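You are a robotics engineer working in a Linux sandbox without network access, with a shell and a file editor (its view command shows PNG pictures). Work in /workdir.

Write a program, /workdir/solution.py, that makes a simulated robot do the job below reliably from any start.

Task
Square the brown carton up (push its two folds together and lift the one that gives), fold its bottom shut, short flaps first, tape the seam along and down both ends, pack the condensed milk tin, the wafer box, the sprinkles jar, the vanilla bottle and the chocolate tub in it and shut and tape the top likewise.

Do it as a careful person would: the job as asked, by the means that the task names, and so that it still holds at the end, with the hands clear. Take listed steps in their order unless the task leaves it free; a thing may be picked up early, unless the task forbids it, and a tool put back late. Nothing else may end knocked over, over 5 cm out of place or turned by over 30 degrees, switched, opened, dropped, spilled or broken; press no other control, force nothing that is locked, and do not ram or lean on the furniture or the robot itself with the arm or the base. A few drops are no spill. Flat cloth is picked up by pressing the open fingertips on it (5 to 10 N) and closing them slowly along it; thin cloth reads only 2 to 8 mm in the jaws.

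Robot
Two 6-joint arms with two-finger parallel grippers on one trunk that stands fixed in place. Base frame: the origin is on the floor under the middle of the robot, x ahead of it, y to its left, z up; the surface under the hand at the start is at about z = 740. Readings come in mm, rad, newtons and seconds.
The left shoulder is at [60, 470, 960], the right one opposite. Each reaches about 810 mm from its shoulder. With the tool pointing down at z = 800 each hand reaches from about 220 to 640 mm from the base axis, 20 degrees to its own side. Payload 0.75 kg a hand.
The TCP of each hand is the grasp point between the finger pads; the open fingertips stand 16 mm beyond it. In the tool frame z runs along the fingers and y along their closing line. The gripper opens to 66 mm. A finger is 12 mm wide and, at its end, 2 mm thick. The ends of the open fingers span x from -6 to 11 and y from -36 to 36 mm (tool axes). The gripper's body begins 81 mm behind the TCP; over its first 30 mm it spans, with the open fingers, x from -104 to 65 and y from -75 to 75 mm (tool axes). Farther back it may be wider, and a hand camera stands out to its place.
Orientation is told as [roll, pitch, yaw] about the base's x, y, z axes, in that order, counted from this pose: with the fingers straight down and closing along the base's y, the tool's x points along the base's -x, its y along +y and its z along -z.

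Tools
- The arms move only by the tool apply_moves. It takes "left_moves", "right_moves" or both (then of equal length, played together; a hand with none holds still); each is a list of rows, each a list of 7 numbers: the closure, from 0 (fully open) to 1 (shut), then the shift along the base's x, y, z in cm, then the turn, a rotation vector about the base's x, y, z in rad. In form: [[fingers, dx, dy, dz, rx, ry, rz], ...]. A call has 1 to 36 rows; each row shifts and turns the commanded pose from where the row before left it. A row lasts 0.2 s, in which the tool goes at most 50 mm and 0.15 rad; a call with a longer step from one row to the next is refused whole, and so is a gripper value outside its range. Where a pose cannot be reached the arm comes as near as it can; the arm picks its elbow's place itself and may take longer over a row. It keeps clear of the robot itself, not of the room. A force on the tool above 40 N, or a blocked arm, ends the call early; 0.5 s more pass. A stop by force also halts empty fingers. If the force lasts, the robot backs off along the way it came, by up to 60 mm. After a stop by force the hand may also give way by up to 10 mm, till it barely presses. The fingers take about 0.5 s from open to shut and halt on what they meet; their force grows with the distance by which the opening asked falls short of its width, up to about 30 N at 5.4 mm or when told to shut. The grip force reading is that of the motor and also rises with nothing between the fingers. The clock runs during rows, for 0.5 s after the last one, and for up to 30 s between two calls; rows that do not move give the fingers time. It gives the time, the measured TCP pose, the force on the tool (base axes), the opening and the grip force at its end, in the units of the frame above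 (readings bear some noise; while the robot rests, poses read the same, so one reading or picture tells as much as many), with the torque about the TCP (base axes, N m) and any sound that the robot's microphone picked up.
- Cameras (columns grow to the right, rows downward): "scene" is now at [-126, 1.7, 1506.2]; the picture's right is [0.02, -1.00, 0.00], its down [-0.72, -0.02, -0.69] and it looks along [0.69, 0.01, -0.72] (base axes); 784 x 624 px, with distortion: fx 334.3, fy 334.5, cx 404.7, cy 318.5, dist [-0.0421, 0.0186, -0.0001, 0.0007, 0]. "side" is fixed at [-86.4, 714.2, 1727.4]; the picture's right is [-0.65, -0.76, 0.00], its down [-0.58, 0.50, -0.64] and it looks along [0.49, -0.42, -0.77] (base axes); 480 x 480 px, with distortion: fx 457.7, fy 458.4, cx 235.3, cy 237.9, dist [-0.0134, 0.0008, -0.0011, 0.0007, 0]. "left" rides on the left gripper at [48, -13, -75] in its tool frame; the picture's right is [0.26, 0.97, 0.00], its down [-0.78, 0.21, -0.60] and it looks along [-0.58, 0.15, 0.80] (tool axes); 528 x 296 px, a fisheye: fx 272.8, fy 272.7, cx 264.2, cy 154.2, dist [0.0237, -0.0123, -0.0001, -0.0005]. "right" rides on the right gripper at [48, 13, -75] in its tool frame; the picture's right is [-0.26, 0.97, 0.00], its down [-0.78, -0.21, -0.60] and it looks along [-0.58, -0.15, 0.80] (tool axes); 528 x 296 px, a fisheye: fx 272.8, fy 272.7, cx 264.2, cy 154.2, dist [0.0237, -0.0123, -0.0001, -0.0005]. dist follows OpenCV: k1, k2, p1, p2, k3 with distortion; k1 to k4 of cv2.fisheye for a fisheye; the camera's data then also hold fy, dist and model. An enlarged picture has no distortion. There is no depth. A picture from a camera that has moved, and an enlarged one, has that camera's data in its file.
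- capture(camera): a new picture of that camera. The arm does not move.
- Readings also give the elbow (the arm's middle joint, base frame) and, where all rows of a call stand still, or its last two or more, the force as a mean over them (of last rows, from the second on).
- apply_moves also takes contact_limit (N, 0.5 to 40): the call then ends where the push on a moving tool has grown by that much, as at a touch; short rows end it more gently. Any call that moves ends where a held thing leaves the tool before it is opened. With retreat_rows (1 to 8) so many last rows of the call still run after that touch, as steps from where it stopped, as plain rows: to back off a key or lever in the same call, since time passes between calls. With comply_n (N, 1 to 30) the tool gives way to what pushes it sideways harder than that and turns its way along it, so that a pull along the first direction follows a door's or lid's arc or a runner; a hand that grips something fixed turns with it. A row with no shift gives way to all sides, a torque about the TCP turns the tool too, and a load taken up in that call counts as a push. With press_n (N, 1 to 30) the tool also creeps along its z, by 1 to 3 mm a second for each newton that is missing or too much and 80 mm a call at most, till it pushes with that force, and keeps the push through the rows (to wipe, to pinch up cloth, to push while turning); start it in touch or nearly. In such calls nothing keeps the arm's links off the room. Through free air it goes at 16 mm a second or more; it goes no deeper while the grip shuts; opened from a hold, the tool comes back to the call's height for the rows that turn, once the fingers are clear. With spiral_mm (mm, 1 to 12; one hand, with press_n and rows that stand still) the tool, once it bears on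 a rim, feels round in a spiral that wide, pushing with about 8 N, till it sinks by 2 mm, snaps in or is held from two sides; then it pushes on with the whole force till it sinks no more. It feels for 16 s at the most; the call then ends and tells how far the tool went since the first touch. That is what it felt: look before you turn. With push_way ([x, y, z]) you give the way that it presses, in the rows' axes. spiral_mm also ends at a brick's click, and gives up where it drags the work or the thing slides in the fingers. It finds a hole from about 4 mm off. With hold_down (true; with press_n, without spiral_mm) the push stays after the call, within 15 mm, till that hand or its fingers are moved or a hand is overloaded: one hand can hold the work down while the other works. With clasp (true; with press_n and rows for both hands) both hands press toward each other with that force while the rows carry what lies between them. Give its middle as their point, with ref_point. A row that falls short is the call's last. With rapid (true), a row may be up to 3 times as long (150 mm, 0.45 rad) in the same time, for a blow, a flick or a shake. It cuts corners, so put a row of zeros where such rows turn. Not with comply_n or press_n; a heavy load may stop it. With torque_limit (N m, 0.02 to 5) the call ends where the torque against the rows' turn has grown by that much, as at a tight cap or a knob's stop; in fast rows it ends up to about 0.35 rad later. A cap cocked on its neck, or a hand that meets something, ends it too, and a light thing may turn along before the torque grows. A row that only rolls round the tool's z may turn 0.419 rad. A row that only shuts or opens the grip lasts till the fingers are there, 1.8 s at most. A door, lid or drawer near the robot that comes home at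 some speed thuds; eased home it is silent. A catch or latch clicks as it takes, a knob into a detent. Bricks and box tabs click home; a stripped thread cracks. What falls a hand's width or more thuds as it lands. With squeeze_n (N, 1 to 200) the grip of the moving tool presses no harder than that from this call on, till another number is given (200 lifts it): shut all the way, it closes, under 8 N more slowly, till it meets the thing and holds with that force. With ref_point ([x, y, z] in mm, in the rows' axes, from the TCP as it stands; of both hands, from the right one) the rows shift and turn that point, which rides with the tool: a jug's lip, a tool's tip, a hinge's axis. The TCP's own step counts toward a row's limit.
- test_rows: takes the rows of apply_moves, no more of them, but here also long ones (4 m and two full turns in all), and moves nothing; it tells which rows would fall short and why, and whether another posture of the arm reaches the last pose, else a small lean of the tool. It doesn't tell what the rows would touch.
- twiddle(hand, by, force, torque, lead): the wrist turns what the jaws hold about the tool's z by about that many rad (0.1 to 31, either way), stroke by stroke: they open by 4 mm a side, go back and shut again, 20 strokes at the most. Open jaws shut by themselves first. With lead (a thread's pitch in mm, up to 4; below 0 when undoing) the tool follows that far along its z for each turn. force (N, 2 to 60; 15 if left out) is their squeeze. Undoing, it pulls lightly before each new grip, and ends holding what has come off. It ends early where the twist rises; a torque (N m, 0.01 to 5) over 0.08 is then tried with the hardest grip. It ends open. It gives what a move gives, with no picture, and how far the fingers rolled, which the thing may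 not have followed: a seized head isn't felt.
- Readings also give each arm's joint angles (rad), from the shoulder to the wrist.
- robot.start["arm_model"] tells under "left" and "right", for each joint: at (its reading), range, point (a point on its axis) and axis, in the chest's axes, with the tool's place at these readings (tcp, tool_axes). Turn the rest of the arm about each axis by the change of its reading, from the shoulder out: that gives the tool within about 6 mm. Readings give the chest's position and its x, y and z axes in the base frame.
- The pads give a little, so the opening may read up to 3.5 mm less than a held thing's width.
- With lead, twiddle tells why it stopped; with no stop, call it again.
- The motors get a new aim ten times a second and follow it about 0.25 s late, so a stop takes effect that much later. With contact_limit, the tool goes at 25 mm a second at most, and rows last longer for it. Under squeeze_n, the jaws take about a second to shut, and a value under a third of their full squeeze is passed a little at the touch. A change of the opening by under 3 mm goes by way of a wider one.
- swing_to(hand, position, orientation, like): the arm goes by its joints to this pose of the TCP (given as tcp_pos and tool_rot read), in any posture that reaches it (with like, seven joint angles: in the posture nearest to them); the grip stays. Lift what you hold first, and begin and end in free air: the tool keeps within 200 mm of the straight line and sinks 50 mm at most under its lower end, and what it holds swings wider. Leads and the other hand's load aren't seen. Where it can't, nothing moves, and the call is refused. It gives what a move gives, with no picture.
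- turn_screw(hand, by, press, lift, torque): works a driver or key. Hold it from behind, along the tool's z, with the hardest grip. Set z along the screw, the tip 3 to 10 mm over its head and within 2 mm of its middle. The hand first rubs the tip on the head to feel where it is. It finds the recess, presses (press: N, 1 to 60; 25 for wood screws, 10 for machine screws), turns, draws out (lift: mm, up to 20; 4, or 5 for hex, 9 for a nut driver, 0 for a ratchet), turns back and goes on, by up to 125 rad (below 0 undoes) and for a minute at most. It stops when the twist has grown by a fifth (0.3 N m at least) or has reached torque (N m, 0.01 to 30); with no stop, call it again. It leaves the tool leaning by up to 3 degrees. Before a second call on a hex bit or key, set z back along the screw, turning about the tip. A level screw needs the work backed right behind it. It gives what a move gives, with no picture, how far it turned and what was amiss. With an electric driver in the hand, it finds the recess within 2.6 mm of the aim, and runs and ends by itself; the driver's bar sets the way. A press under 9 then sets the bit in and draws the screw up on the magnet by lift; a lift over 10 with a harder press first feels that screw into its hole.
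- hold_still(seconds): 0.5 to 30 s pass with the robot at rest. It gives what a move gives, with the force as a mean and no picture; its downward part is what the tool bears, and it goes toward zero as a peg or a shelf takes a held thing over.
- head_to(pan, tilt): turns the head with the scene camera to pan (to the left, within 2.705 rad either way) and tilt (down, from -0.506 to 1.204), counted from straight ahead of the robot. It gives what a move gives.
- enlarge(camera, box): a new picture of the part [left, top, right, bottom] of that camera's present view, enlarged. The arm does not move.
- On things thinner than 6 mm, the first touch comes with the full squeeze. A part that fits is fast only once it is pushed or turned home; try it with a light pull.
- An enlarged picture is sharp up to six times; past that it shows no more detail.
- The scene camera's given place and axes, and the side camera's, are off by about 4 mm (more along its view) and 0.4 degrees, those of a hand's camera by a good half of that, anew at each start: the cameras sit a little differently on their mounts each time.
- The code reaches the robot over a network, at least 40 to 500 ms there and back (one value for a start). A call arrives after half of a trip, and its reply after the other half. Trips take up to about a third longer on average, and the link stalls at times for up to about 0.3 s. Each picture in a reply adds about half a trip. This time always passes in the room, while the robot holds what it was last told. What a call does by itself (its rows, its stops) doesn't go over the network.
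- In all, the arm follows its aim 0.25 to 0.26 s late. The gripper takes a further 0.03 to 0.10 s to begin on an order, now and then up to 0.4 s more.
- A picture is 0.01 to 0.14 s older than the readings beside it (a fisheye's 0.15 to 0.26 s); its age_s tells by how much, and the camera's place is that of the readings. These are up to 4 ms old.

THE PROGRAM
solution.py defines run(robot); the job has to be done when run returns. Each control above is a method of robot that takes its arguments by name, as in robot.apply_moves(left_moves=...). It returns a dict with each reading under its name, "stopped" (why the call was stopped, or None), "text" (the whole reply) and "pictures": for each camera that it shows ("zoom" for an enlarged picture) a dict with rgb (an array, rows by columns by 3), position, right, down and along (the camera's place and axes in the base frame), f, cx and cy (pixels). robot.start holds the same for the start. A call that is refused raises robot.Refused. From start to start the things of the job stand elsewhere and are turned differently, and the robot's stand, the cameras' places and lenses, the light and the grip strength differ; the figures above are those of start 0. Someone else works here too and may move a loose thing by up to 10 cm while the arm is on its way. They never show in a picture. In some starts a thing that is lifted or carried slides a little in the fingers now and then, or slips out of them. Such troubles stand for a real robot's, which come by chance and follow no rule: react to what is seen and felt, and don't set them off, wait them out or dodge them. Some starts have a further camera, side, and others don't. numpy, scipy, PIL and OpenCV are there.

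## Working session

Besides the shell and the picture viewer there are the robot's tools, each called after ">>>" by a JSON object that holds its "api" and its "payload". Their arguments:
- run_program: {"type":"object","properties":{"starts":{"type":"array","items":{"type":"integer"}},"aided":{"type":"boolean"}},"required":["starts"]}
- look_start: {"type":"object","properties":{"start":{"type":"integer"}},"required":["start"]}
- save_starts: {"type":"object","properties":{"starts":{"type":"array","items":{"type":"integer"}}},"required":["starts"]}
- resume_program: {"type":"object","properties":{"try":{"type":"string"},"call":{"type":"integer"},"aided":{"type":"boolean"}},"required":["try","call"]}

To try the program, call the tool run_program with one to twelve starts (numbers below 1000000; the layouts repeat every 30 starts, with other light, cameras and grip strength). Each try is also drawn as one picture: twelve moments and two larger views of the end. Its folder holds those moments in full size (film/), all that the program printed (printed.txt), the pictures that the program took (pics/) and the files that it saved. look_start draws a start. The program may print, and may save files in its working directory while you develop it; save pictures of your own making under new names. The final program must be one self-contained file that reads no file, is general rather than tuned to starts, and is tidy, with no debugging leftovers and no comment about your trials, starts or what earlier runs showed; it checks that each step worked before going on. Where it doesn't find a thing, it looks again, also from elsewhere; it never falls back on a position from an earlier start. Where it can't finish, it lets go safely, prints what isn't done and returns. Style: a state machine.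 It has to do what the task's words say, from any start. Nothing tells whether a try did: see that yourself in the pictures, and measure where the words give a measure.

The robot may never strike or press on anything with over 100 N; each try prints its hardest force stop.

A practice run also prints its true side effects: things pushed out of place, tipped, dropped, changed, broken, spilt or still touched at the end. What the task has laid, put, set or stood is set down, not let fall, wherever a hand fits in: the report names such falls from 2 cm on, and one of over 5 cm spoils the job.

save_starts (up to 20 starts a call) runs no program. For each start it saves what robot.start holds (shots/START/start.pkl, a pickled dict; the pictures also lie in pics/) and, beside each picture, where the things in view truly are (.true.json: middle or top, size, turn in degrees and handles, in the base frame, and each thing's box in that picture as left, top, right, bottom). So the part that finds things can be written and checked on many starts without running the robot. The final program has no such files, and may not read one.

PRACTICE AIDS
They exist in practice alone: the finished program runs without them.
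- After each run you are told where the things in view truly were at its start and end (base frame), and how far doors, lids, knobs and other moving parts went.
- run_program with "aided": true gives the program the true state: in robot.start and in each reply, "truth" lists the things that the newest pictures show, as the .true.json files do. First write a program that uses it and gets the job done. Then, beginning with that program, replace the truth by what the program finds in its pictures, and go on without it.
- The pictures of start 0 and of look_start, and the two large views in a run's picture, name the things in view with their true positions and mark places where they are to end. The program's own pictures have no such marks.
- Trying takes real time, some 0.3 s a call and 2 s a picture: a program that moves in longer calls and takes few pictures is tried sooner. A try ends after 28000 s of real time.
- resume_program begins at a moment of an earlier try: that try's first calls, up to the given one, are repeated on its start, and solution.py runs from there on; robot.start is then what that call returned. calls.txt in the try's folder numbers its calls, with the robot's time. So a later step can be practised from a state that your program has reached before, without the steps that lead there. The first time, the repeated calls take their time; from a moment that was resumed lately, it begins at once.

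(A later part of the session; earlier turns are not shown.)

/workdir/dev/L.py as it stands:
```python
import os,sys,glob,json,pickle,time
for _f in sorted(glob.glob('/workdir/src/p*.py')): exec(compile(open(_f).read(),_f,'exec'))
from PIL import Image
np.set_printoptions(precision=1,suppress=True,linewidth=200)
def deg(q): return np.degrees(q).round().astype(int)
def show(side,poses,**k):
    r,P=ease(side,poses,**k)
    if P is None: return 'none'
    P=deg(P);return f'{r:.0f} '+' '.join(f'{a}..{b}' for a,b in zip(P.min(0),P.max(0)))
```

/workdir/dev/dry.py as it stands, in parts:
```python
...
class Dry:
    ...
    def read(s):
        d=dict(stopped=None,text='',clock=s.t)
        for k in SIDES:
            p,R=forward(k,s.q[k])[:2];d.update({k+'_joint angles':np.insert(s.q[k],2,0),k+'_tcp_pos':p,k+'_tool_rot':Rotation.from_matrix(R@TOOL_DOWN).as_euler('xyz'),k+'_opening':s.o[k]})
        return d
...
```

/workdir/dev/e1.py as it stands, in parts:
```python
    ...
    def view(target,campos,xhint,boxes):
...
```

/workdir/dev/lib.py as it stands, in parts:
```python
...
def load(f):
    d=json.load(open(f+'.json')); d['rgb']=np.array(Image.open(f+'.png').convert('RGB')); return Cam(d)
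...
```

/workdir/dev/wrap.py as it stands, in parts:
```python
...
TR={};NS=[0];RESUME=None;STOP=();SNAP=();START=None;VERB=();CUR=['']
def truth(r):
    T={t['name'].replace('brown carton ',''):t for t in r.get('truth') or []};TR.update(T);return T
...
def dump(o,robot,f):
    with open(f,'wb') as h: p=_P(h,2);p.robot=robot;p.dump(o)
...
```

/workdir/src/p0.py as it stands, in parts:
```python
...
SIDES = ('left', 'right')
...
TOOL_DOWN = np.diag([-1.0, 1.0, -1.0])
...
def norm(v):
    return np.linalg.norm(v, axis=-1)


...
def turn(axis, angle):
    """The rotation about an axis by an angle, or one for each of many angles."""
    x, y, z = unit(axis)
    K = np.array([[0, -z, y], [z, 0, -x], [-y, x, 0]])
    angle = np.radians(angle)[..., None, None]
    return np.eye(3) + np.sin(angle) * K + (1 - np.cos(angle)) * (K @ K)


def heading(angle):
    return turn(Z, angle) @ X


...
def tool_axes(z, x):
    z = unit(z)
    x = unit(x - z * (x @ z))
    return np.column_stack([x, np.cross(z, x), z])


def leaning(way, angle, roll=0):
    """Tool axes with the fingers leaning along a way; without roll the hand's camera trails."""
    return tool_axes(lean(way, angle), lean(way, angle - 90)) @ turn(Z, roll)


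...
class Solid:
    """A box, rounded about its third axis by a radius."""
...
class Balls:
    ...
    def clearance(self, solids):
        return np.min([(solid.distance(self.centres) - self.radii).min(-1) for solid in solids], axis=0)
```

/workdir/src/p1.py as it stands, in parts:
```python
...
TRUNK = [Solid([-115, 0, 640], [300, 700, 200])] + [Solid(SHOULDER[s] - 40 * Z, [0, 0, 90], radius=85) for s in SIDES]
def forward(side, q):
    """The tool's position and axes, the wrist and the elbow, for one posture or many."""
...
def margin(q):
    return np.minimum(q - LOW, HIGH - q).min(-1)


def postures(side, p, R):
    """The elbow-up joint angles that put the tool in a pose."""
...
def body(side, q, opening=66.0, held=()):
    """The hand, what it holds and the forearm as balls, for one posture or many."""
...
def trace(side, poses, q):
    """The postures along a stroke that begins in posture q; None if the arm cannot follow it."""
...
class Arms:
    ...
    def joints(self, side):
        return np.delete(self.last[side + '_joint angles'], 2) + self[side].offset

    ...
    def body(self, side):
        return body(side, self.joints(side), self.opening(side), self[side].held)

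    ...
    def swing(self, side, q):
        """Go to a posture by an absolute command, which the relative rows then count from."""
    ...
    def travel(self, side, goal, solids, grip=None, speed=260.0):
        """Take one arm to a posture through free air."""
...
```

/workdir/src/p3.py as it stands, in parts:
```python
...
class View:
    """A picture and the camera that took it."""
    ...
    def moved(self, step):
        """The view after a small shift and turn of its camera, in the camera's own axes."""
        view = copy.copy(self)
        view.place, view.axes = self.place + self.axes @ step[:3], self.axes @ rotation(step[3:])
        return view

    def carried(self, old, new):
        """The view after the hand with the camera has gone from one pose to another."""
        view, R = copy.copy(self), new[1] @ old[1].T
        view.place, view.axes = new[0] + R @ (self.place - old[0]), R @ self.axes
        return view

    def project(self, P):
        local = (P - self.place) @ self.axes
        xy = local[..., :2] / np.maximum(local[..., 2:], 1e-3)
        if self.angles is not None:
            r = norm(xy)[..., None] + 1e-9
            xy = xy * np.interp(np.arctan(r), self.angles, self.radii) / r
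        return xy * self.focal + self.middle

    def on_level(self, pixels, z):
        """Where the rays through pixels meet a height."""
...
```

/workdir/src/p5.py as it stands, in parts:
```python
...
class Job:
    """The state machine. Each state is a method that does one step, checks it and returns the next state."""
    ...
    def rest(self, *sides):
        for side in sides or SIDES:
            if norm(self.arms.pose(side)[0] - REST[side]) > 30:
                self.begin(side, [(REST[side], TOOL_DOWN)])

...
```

```bash
cd /workdir && cat > /tmp/a.py <<'E'
exec(open('/workdir/dev/L.py').read())
D=pickle.load(open(glob.glob('/workdir/runs/005*/cal.pkl')[0],'rb'))
d=D[-1];V0=View(d['full']);P0=forward('left',d['q']);sc=View(D[1]['pic'])
rng=np.random.default_rng(1)
px=np.array([[u,v] for u in np.linspace(30,500,10) for v in np.linspace(20,170,4)])
spread=np.r_[[4]*3,[.007]*3,[2.5]*3,[.004]*3,[.04]*6]
C=[]
while len(C)<500:
    p=rng.uniform([280,20,910],[580,380,1040]);R=tool_axes([rng.uniform(-.5,.9),-rng.uniform(-.5,1.5),-1],-X)@turn(Z,rng.uniform(-180,180))
    qs=postures('left',p,R)
    if not qs or margin(qs[0])<.25 or qs[0][4]<.5 or abs(qs[0][3])>1.5: continue
    q=np.radians(np.round(np.degrees(qs[0])));b=body('left',q)
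    if (b.centres[:,2]-b.radii).min()<905 or (b.centres[:,0]+b.radii).max()>600 or b.clearance(TRUNK)<40: continue
    V=V0.carried(P0,forward('left',q));T=V.on_level(px,740);r=T-V.place
    ok=(T[:,0]>270)&(T[:,0]<680)&(T[:,1]>-200)&(T[:,1]<400)&(norm(r[:,:2])<-1.7*r[:,2])&(r@V.axes[:,2]>0)
    if ok.sum()<24: continue
    T=T[ok]
    def f(x):
        x=x*np.r_[spread,[.6]*3,[.002]*3]
        return (V0.moved(x[6:12]+x[18:]).carried(P0,forward('left',q+x[12:18])).on_level(px[ok],740)-sc.moved(x[:6]).on_level(sc.project(T),740))[:,:2].ravel()/.8
    Jm=np.array([(f(e*.01)-f(e*0))*100 for e in np.eye(24)]).T;H=Jm.T@Jm;H[18:,18:]+=np.eye(6)
    G=np.array([[x,y,800] for x in range(260,700,40) for y in range(0,400,40)]);uv=V.project(G);g=V.on_level(uv,740)
    cov=(uv[:,0]>0)&(uv[:,0]<528)&(uv[:,1]>0)&(uv[:,1]<180)&(g[:,0]>250)&(g[:,0]<690)
    C.append((q,H[:18,:18]-H[:18,18:]@np.linalg.solve(H[18:,18:],H[18:,:18]),cov,T.mean(0),V.place))
W=[]
for p,R in [([440,-30,745],leaning(-Y,24)),([360,-110,930],leaning(heading(-46),55)),([620,150,800],leaning(X,35)),([300,100,800],TOOL_DOWN),([330,-80,800],leaning(heading(-46),62,90))]:
    q=postures('left',np.array(p,float),R)[0];p=np.array(p,float)
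    f=lambda x:forward('left',q+(x*spread)[12:])[0]-sc.moved((x*spread)[:6]).on_level(sc.project(p),p[2])
    W.append(np.array([(f(e*.01)-f(e*0))*100 for e in np.eye(18)]).T)
W=np.vstack(W)
def cost(S,v=0):
    e=np.sqrt(np.trace(W@np.linalg.solve(np.eye(18)+sum(C[i][1] for i in S),W.T))/5);c=np.minimum(sum(C[i][2]*1 for i in S),3).mean()/3
    return (e,c) if v else e-1.5*c
S=list(range(8))
for it in range(3):
    for k in range(8): S[k]=min(set(range(500))-set(S[:k]+S[k+1:]),key=lambda i:cost(S[:k]+[i]+S[k+1:]))
print(cost(S,1),cost(range(8),1))
S=min(itertools.permutations(S),key=lambda S:sum(np.abs(C[a][0]-C[b][0]).max() for a,b in zip(S,S[1:])))
for i in S: print(deg(C[i][0]).tolist(),C[i][3],C[i][4])
E
python3 /tmp/a.py
```

```text
(np.float64(0.9945360608723981), np.float64(0.9181818181818181)) (np.float64(1.7778390988109498), np.float64(0.5787878787878787))
[20, 27, 72, -1, 82, -124] [491.8 218.2 740. ] [ 546.6  345.1 1028.3]
[42, 39, 53, -22, 62, -128] [579.  140.3 740. ] [ 566.   122.7 1065.1]
[77, 14, 94, -44, 74, -117] [393.8 111.6 740. ] [ 273.3   65.  1081.7]
[67, -13, 125, -42, 60, -112] [393.3 133.5 740. ] [ 281.8  222.  1085.8]
[43, 26, 76, -15, 69, 36] [581.3 131.7 740. ] [ 398.5  148.8 1006.7]
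[65, 29, 67, -9, 85, 97] [445.1  87.2 740. ] [ 252.8   -5.2 1030.6]
[37, 33, 79, 46, 47, 95] [477.6 -43.9 740. ] [ 464.7   52.5 1009.3]
[2, 20, 88, 52, 74, 117] [508.3 178.1 740. ] [ 551.2  342.4 1070.5]
```

```bash
cd /workdir && cat > src/p3z.py <<'E'


# ---------------------------------------------------------------- the eyes

# Postures in which a hand's camera sees the table from many sides, the hand staying high above it.
OUTLOOKS = np.radians([[2, 20, 88, 52, 74, 117], [37, 33, 79, 46, 47, 95], [65, 29, 67, -9, 85, 97], [43, 26, 76, -15, 69, 36],
                       [67, -13, 125, -42, 60, -112], [77, 14, 94, -44, 74, -117], [42, 39, 53, -22, 62, -128], [20, 27, 72, -1, 82, -124]])
STRIPS = ((120, 560), (-180, 320), (-500, 80), (-740, -260))


def corners(low, high):
    return np.array(list(itertools.product(*zip(low, high))), float)


class Eyes:
    """Takes pictures and finds the things in them."""

    def __init__(self, robot, arms):
        self.robot, self.arms = robot, arms
        self.mounts = {camera: np.zeros(6) for camera in ('scene', *SIDES)}
        self.scene = self.room = None

    def aim(self):
        self.robot.head_to(pan=0.0, tilt=0.9)
        self.scene = View(self.robot.capture(camera='scene')['pictures']['scene'])

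    def zoom(self, points):
        """An enlarged view of the scene camera that holds some points."""
        pixels = self.scene.project(points)
        box = np.clip([pixels.min(0) - 4, pixels.max(0) + 4], 0, self.scene.size).astype(int).ravel().tolist()
        return View(self.robot.enlarge(camera='scene', box=box)['pictures']['zoom']).moved(self.mounts['scene'])

    def wrist(self, side):
        self.arms.last = self.robot.hold_still(seconds=0.5)
        return self.corrected(side, self.arms.joints(side) - self.arms[side].offset, View(self.robot.capture(camera=side)['pictures'][side]))

    def corrected(self, side, reading, view):
        return view.moved(self.mounts[side]).carried(forward(side, reading), forward(side, reading + self.arms[side].offset))
E
cat > dev/col.py <<'E'
def xp(self):
    A,E=self.arms,self.eyes;D=dict(scene=[],wrist=[])
    rb=A.robot
    for side in SIDES: A.swing(side,A.joints(side))
    self.rest();E.aim();D['native']=E.scene.__dict__
    for lo,hi in STRIPS: D['scene'].append(E.zoom(corners((190,lo,740),(730,hi,830))).__dict__)
    U=[Solid([600,0,800],[400,1000,80]),Solid([800,0,900],[180,1000,150])]
    for side in SIDES:
        for q in OUTLOOKS:
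            A.travel(side,q,U,0);v=E.wrist(side);truth(A.last);D['wrist'].append((side,A.joints(side),v.__dict__))
        self.rest(side)
    D['truth']=TR;pickle.dump(D,open('survey.pkl','wb'));print(len(TR),'green tape gun' in TR);print(' '*2500);raise SystemExit
def run(robot):
    truth(robot.start)
    try: xp(Job(robot))
    except SystemExit: pass
E
dev/mk "col.py"
```

```text
(no output)
```

>>> {"api": "run_program", "payload": {"starts": [1,2,4,8,9,13,15,18,19,21,23,29], "aided": true}}

```text
start 1: the program ran to its end; ended at 90 s after 60 calls; force stops 0; side effects: none; picture: runs/064_start1/film.png
truly, at the start (base frame, mm): brown carton middle [422.0, -45.0, 742.0], turned -80.0 degrees; condensed milk tin middle [437.0, 136.0, 773.0], turned -3.0 degrees; brown carton inside top [373.0, -54.0, 818.0], turned -80.0 degrees; wafer box middle [653.0, 193.0, 780.0], turned -96.0 degrees; sprinkles jar middle [348.0, 119.0, 777.0], turned 158.0 degrees; vanilla bottle middle [570.0, 190.0, 781.0], turned 19.0 degrees; chocolate tub middle [590.0, 112.0, 767.0], turned -88.0 degrees; brown carton left bottom flap middle [329.0, -37.0, 748.0], turned to 0.0 degrees (shut 90.0, open 0.0); brown carton front bottom flap middle [330.0, -62.0, 742.0], turned to 0.0 degrees (shut 90.0, open 0.0); brown carton back bottom flap middle [356.0, -209.0, 751.0], turned to 0.0 degrees (shut 90.0, open 0.0); brown carton left wall middle [417.0, -20.0, 748.0], turned to 2.0 degrees (shut 90.0, open 0.0); brown carton back wall middle [449.0, -193.0, 751.0], turned to 178.0 degrees (shut 90.0, open 0.0); brown carton right bottom flap middle [365.0, -233.0, 744.0], turned to -0.0 degrees (shut 90.0, open 0.0); brown carton right wall middle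 [453.0, -218.0, 744.0], turned to 2.0 degrees (shut 90.0, open 0.0); brown carton left top flap middle [506.0, -4.0, 748.0], turned to 0.0 degrees (shut 90.0, open 0.0); brown carton front top flap middle [514.0, -28.0, 742.0], turned to 0.0 degrees (shut 90.0, open 0.0)
truly, at the end (base frame, mm): brown carton middle [422.0, -45.0, 742.0], turned -80.0 degrees; condensed milk tin middle [437.0, 136.0, 773.0], turned -3.0 degrees; brown carton inside top [373.0, -54.0, 818.0], turned -80.0 degrees; wafer box middle [653.0, 193.0, 780.0], turned -96.0 degrees; sprinkles jar middle [348.0, 119.0, 777.0], turned 158.0 degrees; vanilla bottle middle [570.0, 190.0, 781.0], turned 19.0 degrees; chocolate tub middle [590.0, 112.0, 767.0], turned -88.0 degrees; push pop tube middle [369.0, -622.0, 777.0], turned -90.0 degrees; push pop lid middle [361.0, -536.0, 749.0], turned -90.0 degrees; avocado cube middle [382.0, 364.0, 756.0], turned -96.0 degrees; avocado wedge middle [382.0, 306.0, 756.0], turned -84.0 degrees; blue tasting dish middle [382.0, 335.0, 744.0], turned -90.0 degrees; plunger middle [380.0, -740.0, 780.0], turned -90.0 degrees; push pop tube middle [451.0, -622.0, 777.0], turned -90.0 degrees; push pop lid middle [448.0, -536.0, 749.0], turned -90.0 degrees; crank paddle middle [510.0, 356.0, 800.0], turned 0.0 degrees
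truly, parts that move: brown carton left bottom flap turns from 90 (shut) to 0 (open) degrees: 0 at the start, 0 to 0 on the way, 0 at the end; brown carton front bottom flap turns from 90 (shut) to 0 (open) degrees: 0 at the start, 0 to 0 on the way, 0 at the end; brown carton back bottom flap turns from 90 (shut) to 0 (open) degrees: 0 at the start, 0 to 0 on the way, 0 at the end; brown carton left wall turns from 90 (shut) to 0 (open) degrees: 2 at the start, 2 to 2 on the way, 2 at the end; brown carton back wall turns from 90 (shut) to 0 (open) degrees: 178 at the start, 178 to 178 on the way, 178 at the end; brown carton right bottom flap turns from 90 (shut) to 0 (open) degrees: -0 at the start, -0 to -0 on the way, -0 at the end; brown carton right wall turns from 90 (shut) to 0 (open) degrees: 2 at the start, 2 to 2 on the way, 2 at the end; brown carton left top flap turns from 90 (shut) to 0 (open) degrees: 0 at the start, 0 to 0 on the way, 0 at the end

start 2: the program ran to its end; ended at 82 s after 60 calls; force stops 0; side effects: none; picture: runs/064_start2/film.png
truly, at the start (base frame, mm): condensed milk tin middle [355.0, 120.0, 773.0], turned 112.0 degrees; brown carton inside top [338.0, -53.0, 818.0], turned -119.0 degrees; wafer box middle [512.0, 211.0, 780.0], turned 154.0 degrees; sprinkles jar middle [463.0, 132.0, 777.0], turned -156.0 degrees; vanilla bottle middle [530.0, 5.0, 781.0], turned 55.0 degrees; chocolate tub middle [623.0, 128.0, 767.0], turned 0.0 degrees; coil spring middle [373.0, 226.0, 762.0], turned -90.0 degrees; lock knob middle [427.0, 226.0, 761.0], turned -90.0 degrees; crank paddle middle [410.0, 306.0, 800.0], turned 0.0 degrees; avocado wedge middle [282.0, 256.0, 756.0], turned -84.0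 degrees; brown carton left bottom flap middle [314.0, -12.0, 748.0], turned to 0.0 degrees (shut 90.0, open 0.0); brown carton back wall middle [309.0, -208.0, 751.0], turned to 178.0 degrees (shut 90.0, open 0.0); brown carton back bottom flap middle [227.0, -163.0, 751.0], turned to 0.0 degrees (shut 90.0, open 0.0); brown carton right wall middle [297.0, -231.0, 744.0], turned to 2.0 degrees (shut 90.0, open 0.0); oak peg board middle [400.0, 278.0, 757.0], turned -90.0 degrees; blue tasting dish middle [282.0, 285.0, 744.0], turned -90.0 degrees
truly, at the end (base frame, mm): brown carton middle [381.0, -77.0, 742.0], turned -119.0 degrees; condensed milk tin middle [355.0, 120.0, 773.0], turned 112.0 degrees; brown carton inside top [338.0, -53.0, 818.0], turned -119.0 degrees; wafer box middle [512.0, 211.0, 780.0], turned 154.0 degrees; sprinkles jar middle [463.0, 132.0, 777.0], turned -156.0 degrees; vanilla bottle middle [530.0, 5.0, 781.0], turned 55.0 degrees; chocolate tub middle [623.0, 128.0, 767.0], turned 0.0 degrees; push pop lid middle [261.0, -586.0, 749.0], turned -90.0 degrees; crank paddle middle [410.0, 306.0, 800.0], turned 0.0 degrees; yellow pudding basin middle [415.0, 460.0, 776.0], turned -90.0 degrees; push pop lid middle [348.0, -586.0, 749.0], turned -90.0 degrees; avocado cube middle [282.0, 314.0, 756.0], turned -96.0 degrees; push pop tube middle [269.0, -672.0, 777.0], turned -90.0 degrees; push pop tube middle [351.0, -672.0, 777.0], turned -90.0 degrees; green tape gun middle [427.0, -455.0, 769.0], turned 8.0 degrees; blue tasting dish middle [282.0, 285.0, 744.0], turned -90.0 degrees
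truly, parts that move: brown carton left bottom flap turns from 90 (shut) to 0 (open) degrees: 0 at the start, 0 to 0 on the way, 0 at the end; brown carton back wall turns from 90 (shut) to 0 (open) degrees: 178 at the start, 178 to 178 on the way, 178 at the end; brown carton back bottom flap turns from 90 (shut) to 0 (open) degrees: 0 at the start, 0 to 0 on the way, 0 at the end; brown carton right wall turns from 90 (shut) to 0 (open) degrees: 2 at the start, 2 to 2 on the way, 2 at the end; brown carton back top flap turns from 90 (shut) to 0 (open) degrees: 0 at the start, 0 to 0 on the way, 0 at the end; brown carton right bottom flap turns from 90 (shut) to 0 (open) degrees: -0 at the start, -0 to -0 on the way, -0 at the end; brown carton left wall turns from 90 (shut) to 0 (open) degrees: 2 at the start, 2 to 2 on the way, 2 at the end; brown carton right top flap turns from 90 (shut) to 0 (open) degrees: -0 at the start, -0 to -0 on the way, -0 at the end

start 4: the program ran to its end; ended at 90 s after 60 calls; force stops 0; side effects: none; picture: runs/064_start4/film.png
truly, at the start (base frame, mm): brown carton middle [445.0, -133.0, 742.0], turned -83.0 degrees; condensed milk tin middle [616.0, 27.0, 773.0], turned -166.0 degrees; brown carton inside top [396.0, -139.0, 818.0], turned -83.0 degrees; wafer box middle [464.0, 30.0, 780.0], turned -160.0 degrees; sprinkles jar middle [337.0, 57.0, 777.0], turned 23.0 degrees; vanilla bottle middle [476.0, 100.0, 781.0], turned -160.0 degrees; chocolate tub middle [603.0, 128.0, 767.0], turned -123.0 degrees; brown carton left bottom flap middle [353.0, -119.0, 748.0], turned to 0.0 degrees (shut 90.0, open 0.0); brown carton front bottom flap middle [352.0, -144.0, 742.0], turned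 to 0.0 degrees (shut 90.0, open 0.0); brown carton back bottom flap middle [371.0, -293.0, 751.0], turned to 0.0 degrees (shut 90.0, open 0.0); brown carton left wall middle [442.0, -108.0, 748.0], turned to 2.0 degrees (shut 90.0, open 0.0); avocado wedge middle [332.0, 206.0, 756.0], turned -84.0 degrees; brown carton back wall middle [464.0, -281.0, 751.0], turned to 178.0 degrees (shut 90.0, open 0.0); coil spring middle [423.0, 176.0, 762.0], turned -90.0 degrees; blue tasting dish middle [332.0, 235.0, 744.0], turned -90.0 degrees; avocado cube middle [332.0, 264.0, 756.0], turned -96.0 degrees
truly, at the end (base frame, mm): brown carton middle [445.0, -133.0, 742.0], turned -83.0 degrees; condensed milk tin middle [616.0, 27.0, 773.0], turned -166.0 degrees; brown carton inside top [396.0, -139.0, 818.0], turned -83.0 degrees; wafer box middle [464.0, 30.0, 780.0], turned -160.0 degrees; sprinkles jar middle [337.0, 57.0, 777.0], turned 23.0 degrees; vanilla bottle middle [476.0, 100.0, 781.0], turned -160.0 degrees; chocolate tub middle [603.0, 128.0, 767.0], turned -123.0 degrees; push pop lid middle [311.0, -636.0, 749.0], turned -90.0 degrees; green tape gun middle [420.0, -485.0, 769.0], turned 8.0 degrees; yellow pudding basin middle [465.0, 410.0, 776.0], turned -90.0 degrees; push pop lid middle [398.0, -636.0, 749.0], turned -90.0 degrees; avocado cube middle [332.0, 264.0, 756.0], turned -96.0 degrees; push pop tube middle [319.0, -722.0, 777.0], turned -90.0 degrees; crank paddle middle [460.0, 256.0, 800.0], turned 0.0 degrees; push pop tube middle [401.0, -722.0, 777.0], turned -90.0 degrees; blue tasting dish middle [332.0, 235.0, 744.0], turned -90.0 degrees
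truly, parts that move: brown carton left bottom flap turns from 90 (shut) to 0 (open) degrees: 0 at the start, 0 to 0 on the way, 0 at the end; brown carton front bottom flap turns from 90 (shut) to 0 (open) degrees: 0 at the start, 0 to 0 on the way, 0 at the end; brown carton back bottom flap turns from 90 (shut) to 0 (open) degrees: 0 at the start, 0 to 0 on the way, 0 at the end; brown carton left wall turns from 90 (shut) to 0 (open) degrees: 2 at the start, 2 to 2 on the way, 2 at the end; brown carton back wall turns from 90 (shut) to 0 (open) degrees: 178 at the start, 178 to 178 on the way, 178 at the end; brown carton left top flap turns from 90 (shut) to 0 (open) degrees: 0 at the start, 0 to 0 on the way, 0 at the end; brown carton front top flap turns from 90 (shut) to 0 (open) degrees: 0 at the start, 0 to 0 on the way, 0 at the end; brown carton back top flap turns from 90 (shut) to 0 (open) degrees: 0 at the start, 0 to 0 on the way, 0 at the end

start 8: the program ran to its end; ended at 83 s after 60 calls; force stops 0; side effects: none; picture: runs/064_start8/film.png
truly, at the start (base frame, mm): brown carton middle [438.0, -112.0, 742.0], turned -96.0 degrees; condensed milk tin middle [304.0, 96.0, 773.0], turned -144.0 degrees; brown carton inside top [388.0, -107.0, 818.0], turned -96.0 degrees; wafer box middle [575.0, 195.0, 780.0], turned 0.0 degrees; sprinkles jar middle [483.0, 151.0, 777.0], turned -40.0 degrees; vanilla bottle middle [411.0, 142.0, 781.0], turned 134.0 degrees; chocolate tub middle [557.0, 86.0, 767.0], turned -101.0 degrees; coil spring middle [373.0, 226.0, 762.0], turned -90.0 degrees; lock knob middle [427.0, 226.0, 761.0], turned -90.0 degrees; crank paddle middle [410.0, 306.0, 800.0], turned 0.0 degrees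; avocado wedge middle [282.0, 256.0, 756.0], turned -84.0 degrees; brown carton back bottom flap middle [329.0, -251.0, 751.0], turned to 0.0 degrees (shut 90.0, open 0.0); brown carton left bottom flap middle [351.0, -78.0, 748.0], turned to 0.0 degrees (shut 90.0, open 0.0); brown carton front bottom flap middle [344.0, -102.0, 742.0], turned to 0.0 degrees (shut 90.0, open 0.0); oak peg board middle [400.0, 278.0, 757.0], turned -90.0 degrees; blue tasting dish middle [282.0, 285.0, 744.0], turned -90.0 degrees
truly, at the end (base frame, mm): brown carton middle [438.0, -112.0, 742.0], turned -96.0 degrees; condensed milk tin middle [304.0, 96.0, 773.0], turned -144.0 degrees; brown carton inside top [388.0, -107.0, 818.0], turned -96.0 degrees; wafer box middle [575.0, 195.0, 780.0], turned 0.0 degrees; sprinkles jar middle [483.0, 151.0, 777.0], turned -40.0 degrees; vanilla bottle middle [411.0, 142.0, 781.0], turned 134.0 degrees; chocolate tub middle [557.0, 86.0, 767.0], turned -101.0 degrees; push pop lid middle [261.0, -586.0, 749.0], turned -90.0 degrees; crank paddle middle [410.0, 306.0, 800.0], turned 0.0 degrees; yellow pudding basin middle [415.0, 460.0, 776.0], turned -90.0 degrees; push pop lid middle [348.0, -586.0, 749.0], turned -90.0 degrees; avocado cube middle [282.0, 314.0, 756.0], turned -96.0 degrees; push pop tube middle [269.0, -672.0, 777.0], turned -90.0 degrees; push pop tube middle [351.0, -672.0, 777.0], turned -90.0 degrees; green tape gun middle [417.0, -452.0, 769.0], turned 4.0 degrees; blue tasting dish middle [282.0, 285.0, 744.0], turned -90.0 degrees
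truly, parts that move: brown carton back bottom flap turns from 90 (shut) to 0 (open) degrees: 0 at the start, 0 to 0 on the way, 0 at the end; brown carton left bottom flap turns from 90 (shut) to 0 (open) degrees: 0 at the start, 0 to 0 on the way, 0 at the end; brown carton front bottom flap turns from 90 (shut) to 0 (open) degrees: 0 at the start, 0 to 0 on the way, 0 at the end; brown carton right bottom flap turns from 90 (shut) to 0 (open) degrees: -0 at the start, -0 to -0 on the way, -0 at the end; brown carton left wall turns from 90 (shut) to 0 (open) degrees: 2 at the start, 2 to 2 on the way, 2 at the end; brown carton back wall turns from 90 (shut) to 0 (open) degrees: 178 at the start, 178 to 178 on the way, 178 at the end; brown carton left top flap turns from 90 (shut) to 0 (open) degrees: 0 at the start, 0 to 0 on the way, 0 at the end; brown carton front top flap turns from 90 (shut) to 0 (open) degrees: 0 at the start, 0 to 0 on the way, 0 at the end

start 9: the program ran to its end; ended at 87 s after 60 calls; force stops 0; side effects: none; picture: runs/064_start9/film.png
truly, at the start (base frame, mm): brown carton middle [329.0, -107.0, 742.0], turned -65.0 degrees; condensed milk tin middle [337.0, 67.0, 773.0], turned -89.0 degrees; brown carton inside top [285.0, -128.0, 818.0], turned -65.0 degrees; wafer box middle [623.0, 146.0, 780.0], turned 142.0 degrees; sprinkles jar middle [282.0, 166.0, 777.0], turned 23.0 degrees; vanilla bottle middle [399.0, 113.0, 781.0], turned -99.0 degrees; chocolate tub middle [501.0, 75.0, 767.0], turned 143.0 degrees; coil spring middle [373.0, 226.0, 762.0], turned -90.0 degrees; lock knob middle [427.0, 226.0, 761.0], turned -90.0 degrees; brown carton left bottom flap middle [237.0, -123.0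, 748.0], turned to 0.0 degrees (shut 90.0, open 0.0); brown carton left wall middle [319.0, -84.0, 748.0], turned to 2.0 degrees (shut 90.0, open 0.0); brown carton left top flap middle [400.0, -46.0, 748.0], turned to 0.0 degrees (shut 90.0, open 0.0); brown carton front bottom flap middle [245.0, -147.0, 742.0], turned to 0.0 degrees (shut 90.0, open 0.0); avocado wedge middle [282.0, 256.0, 756.0], turned -84.0 degrees; crank paddle middle [410.0, 306.0, 800.0], turned 0.0 degrees; brown carton front top flap middle [414.0, -67.0, 742.0], turned to 0.0 degrees (shut 90.0, open 0.0)
truly, at the end (base frame, mm): brown carton middle [329.0, -107.0, 742.0], turned -65.0 degrees; condensed milk tin middle [337.0, 67.0, 773.0], turned -89.0 degrees; brown carton inside top [285.0, -128.0, 818.0], turned -65.0 degrees; wafer box middle [623.0, 146.0, 780.0], turned 142.0 degrees; sprinkles jar middle [282.0, 166.0, 777.0], turned 23.0 degrees; vanilla bottle middle [399.0, 113.0, 781.0], turned -99.0 degrees; chocolate tub middle [501.0, 75.0, 767.0], turned 143.0 degrees; push pop lid middle [261.0, -586.0, 749.0], turned -90.0 degrees; crank paddle middle [410.0, 306.0, 800.0], turned 0.0 degrees; yellow pudding basin middle [415.0, 460.0, 776.0], turned -90.0 degrees; push pop lid middle [348.0, -586.0, 749.0], turned -90.0 degrees; avocado cube middle [282.0, 314.0, 756.0], turned -96.0 degrees; push pop tube middle [269.0, -672.0, 777.0], turned -90.0 degrees; push pop tube middle [351.0, -672.0, 777.0], turned -90.0 degrees; green tape gun middle [416.0, -451.0, 769.0], turned 5.0 degrees; blue tasting dish middle [282.0, 285.0, 744.0], turned -90.0 degrees
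truly, parts that move: brown carton left bottom flap turns from 90 (shut) to 0 (open) degrees: 0 at the start, 0 to 0 on the way, 0 at the end; brown carton left wall turns from 90 (shut) to 0 (open) degrees: 2 at the start, 2 to 2 on the way, 2 at the end; brown carton left top flap turns from 90 (shut) to 0 (open) degrees: 0 at the start, 0 to 0 on the way, 0 at the end; brown carton front bottom flap turns from 90 (shut) to 0 (open) degrees: 0 at the start, 0 to 0 on the way, 0 at the end; brown carton front top flap turns from 90 (shut) to 0 (open) degrees: 0 at the start, 0 to 0 on the way, 0 at the end; brown carton back bottom flap turns from 90 (shut) to 0 (open) degrees: 0 at the start, 0 to 0 on the way, 0 at the end; brown carton back top flap turns from 90 (shut) to 0 (open) degrees: 0 at the start, 0 to 0 on the way, 0 at the end; brown carton right top flap turns from 90 (shut) to 0 (open) degrees: -0 at the start, -0 to -0 on the way, -0 at the end

start 13: the program ran to its end; ended at 86 s after 60 calls; force stops 0; side effects: none; picture: runs/064_start13/film.png
truly, at the start (base frame, mm): brown carton middle [475.0, -46.0, 742.0], turned -77.0 degrees; condensed milk tin middle [343.0, 208.0, 773.0], turned 87.0 degrees; brown carton inside top [426.0, -57.0, 818.0], turned -77.0 degrees; wafer box middle [644.0, 111.0, 780.0], turned -169.0 degrees; sprinkles jar middle [451.0, 177.0, 777.0], turned -43.0 degrees; vanilla bottle middle [360.0, 104.0, 781.0], turned -21.0 degrees; chocolate tub middle [547.0, 205.0, 767.0], turned -168.0 degrees; brown carton left bottom flap middle [381.0, -41.0, 748.0], turned to 0.0 degrees (shut 90.0, open 0.0); brown carton front bottom flap middle [383.0, -67.0, 742.0], turned to 0.0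 degrees (shut 90.0, open 0.0); brown carton back bottom flap middle [416.0, -213.0, 751.0], turned to 0.0 degrees (shut 90.0, open 0.0); brown carton left wall middle [469.0, -21.0, 748.0], turned to 2.0 degrees (shut 90.0, open 0.0); brown carton right bottom flap middle [426.0, -236.0, 744.0], turned to -0.0 degrees (shut 90.0, open 0.0); brown carton back wall middle [508.0, -192.0, 751.0], turned to 178.0 degrees (shut 90.0, open 0.0); brown carton left top flap middle [557.0, -2.0, 748.0], turned to 0.0 degrees (shut 90.0, open 0.0); brown carton front top flap middle [566.0, -25.0, 742.0], turned to 0.0 degrees (shut 90.0, open 0.0); brown carton back top flap middle [599.0, -171.0, 751.0], turned to 0.0 degrees (shut 90.0, open 0.0)
truly, at the end (base frame, mm): brown carton middle [475.0, -46.0, 742.0], turned -77.0 degrees; condensed milk tin middle [343.0, 208.0, 773.0], turned 87.0 degrees; brown carton inside top [426.0, -57.0, 818.0], turned -77.0 degrees; wafer box middle [644.0, 111.0, 780.0], turned -169.0 degrees; sprinkles jar middle [451.0, 177.0, 777.0], turned -43.0 degrees; vanilla bottle middle [360.0, 104.0, 781.0], turned -21.0 degrees; chocolate tub middle [547.0, 205.0, 767.0], turned -168.0 degrees; push pop tube middle [319.0, -622.0, 777.0], turned -90.0 degrees; push pop lid middle [311.0, -536.0, 749.0], turned -90.0 degrees; avocado cube middle [332.0, 364.0, 756.0], turned -96.0 degrees; crank paddle middle [460.0, 356.0, 800.0], turned 0.0 degrees; push pop tube middle [401.0, -622.0, 777.0], turned -90.0 degrees; push pop lid middle [398.0, -536.0, 749.0], turned -90.0 degrees; avocado wedge middle [332.0, 306.0, 756.0], turned -84.0 degrees; plunger middle [330.0, -741.0, 780.0], turned -90.0 degrees; blue tasting dish middle [332.0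, 335.0, 744.0], turned -90.0 degrees
truly, parts that move: brown carton left bottom flap turns from 90 (shut) to 0 (open) degrees: 0 at the start, 0 to 0 on the way, 0 at the end; brown carton front bottom flap turns from 90 (shut) to 0 (open) degrees: 0 at the start, 0 to 0 on the way, 0 at the end; brown carton back bottom flap turns from 90 (shut) to 0 (open) degrees: 0 at the start, 0 to 0 on the way, 0 at the end; brown carton left wall turns from 90 (shut) to 0 (open) degrees: 2 at the start, 2 to 2 on the way, 2 at the end; brown carton right bottom flap turns from 90 (shut) to 0 (open) degrees: -0 at the start, -0 to -0 on the way, -0 at the end; brown carton back wall turns from 90 (shut) to 0 (open) degrees: 178 at the start, 178 to 178 on the way, 178 at the end; brown carton left top flap turns from 90 (shut) to 0 (open) degrees: 0 at the start, 0 to 0 on the way, 0 at the end; brown carton front top flap turns from 90 (shut) to 0 (open) degrees: 0 at the start, 0 to 0 on the way, 0 at the end

start 15: the program ran to its end; ended at 79 s after 60 calls; force stops 0; side effects: none; picture: runs/064_start15/film.png
truly, at the start (base frame, mm): brown carton middle [389.0, -147.0, 742.0], turned -89.0 degrees; condensed milk tin middle [464.0, 3.0, 773.0], turned 177.0 degrees; brown carton inside top [339.0, -147.0, 818.0], turned -89.0 degrees; wafer box middle [468.0, 92.0, 780.0], turned 89.0 degrees; sprinkles jar middle [312.0, 128.0, 777.0], turned 81.0 degrees; vanilla bottle middle [383.0, 61.0, 781.0], turned 45.0 degrees; chocolate tub middle [532.0, 10.0, 767.0], turned -4.0 degrees; brown carton left wall middle [388.0, -121.0, 748.0], turned to 2.0 degrees (shut 90.0, open 0.0); coil spring middle [423.0, 176.0, 762.0],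 turned -90.0 degrees; brown carton left bottom flap middle [298.0, -123.0, 748.0], turned to 0.0 degrees (shut 90.0, open 0.0); brown carton front bottom flap middle [295.0, -148.0, 742.0], turned to 0.0 degrees (shut 90.0, open 0.0); brown carton back wall middle [391.0, -296.0, 751.0], turned to 178.0 degrees (shut 90.0, open 0.0); avocado wedge middle [332.0, 206.0, 756.0], turned -84.0 degrees; brown carton back bottom flap middle [297.0, -298.0, 751.0], turned to 0.0 degrees (shut 90.0, open 0.0); brown carton left top flap middle [478.0, -120.0, 748.0], turned to 0.0 degrees (shut 90.0, open 0.0); lock knob middle [477.0, 176.0, 761.0], turned -90.0 degrees
truly, at the end (base frame, mm): brown carton middle [389.0, -147.0, 742.0], turned -89.0 degrees; condensed milk tin middle [464.0, 3.0, 773.0], turned 177.0 degrees; brown carton inside top [339.0, -147.0, 818.0], turned -89.0 degrees; wafer box middle [468.0, 92.0, 780.0], turned 89.0 degrees; sprinkles jar middle [312.0, 128.0, 777.0], turned 81.0 degrees; vanilla bottle middle [383.0, 61.0, 781.0], turned 45.0 degrees; chocolate tub middle [532.0, 10.0, 767.0], turned -4.0 degrees; push pop lid middle [311.0, -636.0, 749.0], turned -90.0 degrees; yellow pudding basin middle [465.0, 410.0, 776.0], turned -90.0 degrees; avocado cube middle [332.0, 264.0, 756.0], turned -96.0 degrees; push pop lid middle [398.0, -636.0, 749.0], turned -90.0 degrees; push pop tube middle [319.0, -722.0, 777.0], turned -90.0 degrees; green tape gun middle [462.0, -504.0, 769.0], turned -5.0 degrees; crank paddle middle [460.0, 256.0, 800.0], turned 0.0 degrees; push pop tube middle [401.0, -722.0, 777.0], turned -90.0 degrees; brown carton right bottom flap middle [301.0, -323.0, 744.0], turned to -0.0 degrees (shut 90.0, open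 0.0)
truly, parts that move: brown carton left wall turns from 90 (shut) to 0 (open) degrees: 2 at the start, 2 to 2 on the way, 2 at the end; brown carton left bottom flap turns from 90 (shut) to 0 (open) degrees: 0 at the start, 0 to 0 on the way, 0 at the end; brown carton front bottom flap turns from 90 (shut) to 0 (open) degrees: 0 at the start, 0 to 0 on the way, 0 at the end; brown carton back wall turns from 90 (shut) to 0 (open) degrees: 178 at the start, 178 to 178 on the way, 178 at the end; brown carton back bottom flap turns from 90 (shut) to 0 (open) degrees: 0 at the start, 0 to 0 on the way, 0 at the end; brown carton left top flap turns from 90 (shut) to 0 (open) degrees: 0 at the start, 0 to 0 on the way, 0 at the end; brown carton front top flap turns from 90 (shut) to 0 (open) degrees: 0 at the start, 0 to 0 on the way, 0 at the end; brown carton right wall turns from 90 (shut) to 0 (open) degrees: 2 at the start, 2 to 2 on the way, 2 at the end

start 18: the program ran to its end; ended at 80 s after 60 calls; force stops 0; side effects: none; picture: runs/064_start18/film.png
truly, at the start (base frame, mm): brown carton middle [442.0, -80.0, 742.0], turned -78.0 degrees; condensed milk tin middle [451.0, 136.0, 773.0], turned 98.0 degrees; brown carton inside top [394.0, -90.0, 818.0], turned -78.0 degrees; wafer box middle [593.0, 21.0, 780.0], turned 95.0 degrees; sprinkles jar middle [558.0, 134.0, 777.0], turned -91.0 degrees; vanilla bottle middle [294.0, 22.0, 781.0], turned -22.0 degrees; chocolate tub middle [594.0, 236.0, 767.0], turned 118.0 degrees; coil spring middle [423.0, 276.0, 762.0], turned -90.0 degrees; lock knob middle [477.0, 276.0, 761.0], turned -90.0 degrees; avocado wedge middle [332.0, 306.0, 756.0], turned -84.0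 degrees; crank paddle middle [460.0, 356.0, 800.0], turned 0.0 degrees; blue tasting dish middle [332.0, 335.0, 744.0], turned -90.0 degrees; oak peg board middle [450.0, 328.0, 757.0], turned -90.0 degrees; avocado cube middle [332.0, 364.0, 756.0], turned -96.0 degrees; brown carton left wall middle [437.0, -56.0, 748.0], turned to 2.0 degrees (shut 90.0, open 0.0); brown carton left bottom flap middle [349.0, -74.0, 748.0], turned to 0.0 degrees (shut 90.0, open 0.0)
truly, at the end (base frame, mm): brown carton middle [442.0, -80.0, 742.0], turned -78.0 degrees; condensed milk tin middle [451.0, 136.0, 773.0], turned 98.0 degrees; brown carton inside top [394.0, -90.0, 818.0], turned -78.0 degrees; wafer box middle [593.0, 21.0, 780.0], turned 95.0 degrees; sprinkles jar middle [558.0, 134.0, 777.0], turned -91.0 degrees; vanilla bottle middle [294.0, 22.0, 781.0], turned -22.0 degrees; chocolate tub middle [594.0, 236.0, 767.0], turned 118.0 degrees; push pop tube middle [319.0, -622.0, 777.0], turned -90.0 degrees; push pop lid middle [311.0, -536.0, 749.0], turned -90.0 degrees; avocado cube middle [332.0, 364.0, 756.0], turned -96.0 degrees; push pop tube middle [401.0, -622.0, 777.0], turned -90.0 degrees; crank paddle middle [460.0, 356.0, 800.0], turned 0.0 degrees; push pop lid middle [398.0, -536.0, 749.0], turned -90.0 degrees; avocado wedge middle [332.0, 306.0, 756.0], turned -84.0 degrees; blue tasting dish middle [332.0, 335.0, 744.0], turned -90.0 degrees; plunger middle [330.0, -740.0, 780.0], turned -90.0 degrees
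truly, parts that move: brown carton left wall turns from 90 (shut) to 0 (open) degrees: 2 at the start, 2 to 2 on the way, 2 at the end; brown carton left bottom flap turns from 90 (shut) to 0 (open) degrees: 0 at the start, 0 to 0 on the way, 0 at the end; brown carton back bottom flap turns from 90 (shut) to 0 (open) degrees: 0 at the start, 0 to 0 on the way, 0 at the end; brown carton front bottom flap turns from 90 (shut) to 0 (open) degrees: 0 at the start, 0 to 0 on the way, 0 at the end; brown carton right bottom flap turns from 90 (shut) to 0 (open) degrees: -0 at the start, -0 to -0 on the way, -0 at the end; brown carton left top flap turns from 90 (shut) to 0 (open) degrees: 0 at the start, 0 to 0 on the way, 0 at the end; brown carton front top flap turns from 90 (shut) to 0 (open) degrees: 0 at the start, 0 to 0 on the way, 0 at the end; brown carton back wall turns from 90 (shut) to 0 (open) degrees: 178 at the start, 178 to 178 on the way, 178 at the end

start 19: the program ran to its end; ended at 81 s after 60 calls; force stops 0; side effects: none; picture: runs/064_start19/film.png
truly, at the start (base frame, mm): condensed milk tin middle [300.0, -136.0, 773.0], turned -108.0 degrees; brown carton inside top [478.0, -133.0, 818.0], turned -94.0 degrees; wafer box middle [549.0, 106.0, 780.0], turned -98.0 degrees; sprinkles jar middle [563.0, 31.0, 777.0], turned -90.0 degrees; vanilla bottle middle [492.0, 27.0, 781.0], turned -98.0 degrees; chocolate tub middle [432.0, 53.0, 767.0], turned 0.0 degrees; coil spring middle [423.0, 176.0, 762.0], turned -90.0 degrees; avocado wedge middle [332.0, 206.0, 756.0], turned -84.0 degrees; lock knob middle [477.0, 176.0, 761.0], turned -90.0 degrees; crank paddle middle [460.0, 256.0, 800.0], turned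 0.0 degrees; blue tasting dish middle [332.0, 235.0, 744.0], turned -90.0 degrees; avocado cube middle [332.0, 264.0, 756.0], turned -96.0 degrees; oak peg board middle [450.0, 228.0, 757.0], turned -90.0 degrees; brown carton left bottom flap middle [439.0, -105.0, 748.0], turned to 0.0 degrees (shut 90.0, open 0.0); brown carton front bottom flap middle [434.0, -130.0, 742.0], turned to 0.0 degrees (shut 90.0, open 0.0); brown carton back bottom flap middle [424.0, -280.0, 751.0], turned to 0.0 degrees (shut 90.0, open 0.0)
truly, at the end (base frame, mm): condensed milk tin middle [300.0, -136.0, 773.0], turned -108.0 degrees; brown carton inside top [478.0, -133.0, 818.0], turned -94.0 degrees; wafer box middle [549.0, 106.0, 780.0], turned -98.0 degrees; sprinkles jar middle [563.0, 31.0, 777.0], turned -90.0 degrees; vanilla bottle middle [492.0, 27.0, 781.0], turned -98.0 degrees; chocolate tub middle [432.0, 53.0, 767.0], turned 0.0 degrees; push pop lid middle [311.0, -636.0, 749.0], turned -90.0 degrees; push pop lid middle [398.0, -636.0, 749.0], turned -90.0 degrees; yellow pudding basin middle [465.0, 410.0, 776.0], turned -90.0 degrees; green tape gun middle [455.0, -484.0, 769.0], turned -10.0 degrees; avocado cube middle [332.0, 264.0, 756.0], turned -96.0 degrees; push pop tube middle [319.0, -722.0, 777.0], turned -90.0 degrees; crank paddle middle [460.0, 256.0, 800.0], turned 0.0 degrees; push pop tube middle [401.0, -722.0, 777.0], turned -90.0 degrees; blue tasting dish middle [332.0, 235.0, 744.0], turned -90.0 degrees; avocado wedge middle [332.0, 206.0, 756.0], turned -84.0 degrees
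truly, parts that move: brown carton left bottom flap turns from 90 (shut) to 0 (open) degrees: 0 at the start, 0 to 0 on the way, 0 at the end; brown carton front bottom flap turns from 90 (shut) to 0 (open) degrees: 0 at the start, 0 to 0 on the way, 0 at the end; brown carton back bottom flap turns from 90 (shut) to 0 (open) degrees: 0 at the start, 0 to 0 on the way, 0 at the end; brown carton right bottom flap turns from 90 (shut) to 0 (open) degrees: -0 at the start, -0 to -0 on the way, -0 at the end; brown carton left wall turns from 90 (shut) to 0 (open) degrees: 2 at the start, 2 to 2 on the way, 2 at the end; brown carton left top flap turns from 90 (shut) to 0 (open) degrees: 0 at the start, 0 to 0 on the way, 0 at the end; brown carton front top flap turns from 90 (shut) to 0 (open) degrees: 0 at the start, 0 to 0 on the way, 0 at the end; brown carton back wall turns from 90 (shut) to 0 (open) degrees: 178 at the start, 178 to 178 on the way, 178 at the end

start 21: the program ran to its end; ended at 99 s after 60 calls; force stops 0; side effects: none; picture: runs/064_start21/film.png
truly, at the start (base frame, mm): brown carton middle [423.0, -122.0, 742.0], turned -86.0 degrees; condensed milk tin middle [477.0, 153.0, 773.0], turned -90.0 degrees; brown carton inside top [373.0, -125.0, 818.0], turned -86.0 degrees; wafer box middle [461.0, 61.0, 780.0], turned 92.0 degrees; sprinkles jar middle [373.0, 154.0, 777.0], turned 175.0 degrees; vanilla bottle middle [226.0, 118.0, 781.0], turned -165.0 degrees; chocolate tub middle [595.0, 195.0, 767.0], turned -138.0 degrees; coil spring middle [373.0, 226.0, 762.0], turned -90.0 degrees; lock knob middle [427.0, 226.0, 761.0], turned -90.0 degrees; crank paddle middle [410.0, 306.0, 800.0], turned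 0.0 degrees; oak peg board middle [400.0, 278.0, 757.0], turned -90.0 degrees; avocado wedge middle [282.0, 256.0, 756.0], turned -84.0 degrees; blue tasting dish middle [282.0, 285.0, 744.0], turned -90.0 degrees; avocado cube middle [282.0, 314.0, 756.0], turned -96.0 degrees; sieve disc middle [530.0, 310.0, 793.0], turned -90.0 degrees; brown carton left bottom flap middle [331.0, -103.0, 748.0], turned to 0.0 degrees (shut 90.0, open 0.0)
truly, at the end (base frame, mm): brown carton middle [423.0, -122.0, 742.0], turned -86.0 degrees; condensed milk tin middle [477.0, 153.0, 773.0], turned -90.0 degrees; brown carton inside top [373.0, -125.0, 818.0], turned -86.0 degrees; wafer box middle [461.0, 61.0, 780.0], turned 92.0 degrees; sprinkles jar middle [373.0, 154.0, 777.0], turned 175.0 degrees; vanilla bottle middle [226.0, 118.0, 781.0], turned -165.0 degrees; chocolate tub middle [595.0, 195.0, 767.0], turned -138.0 degrees; push pop lid middle [261.0, -586.0, 749.0], turned -90.0 degrees; crank paddle middle [410.0, 306.0, 800.0], turned 0.0 degrees; yellow pudding basin middle [415.0, 460.0, 776.0], turned -90.0 degrees; push pop lid middle [348.0, -586.0, 749.0], turned -90.0 degrees; avocado cube middle [282.0, 314.0, 756.0], turned -96.0 degrees; push pop tube middle [269.0, -672.0, 777.0], turned -90.0 degrees; push pop tube middle [351.0, -672.0, 777.0], turned -90.0 degrees; green tape gun middle [415.0, -459.0, 769.0], turned 7.0 degrees; blue tasting dish middle [282.0, 285.0, 744.0], turned -90.0 degrees
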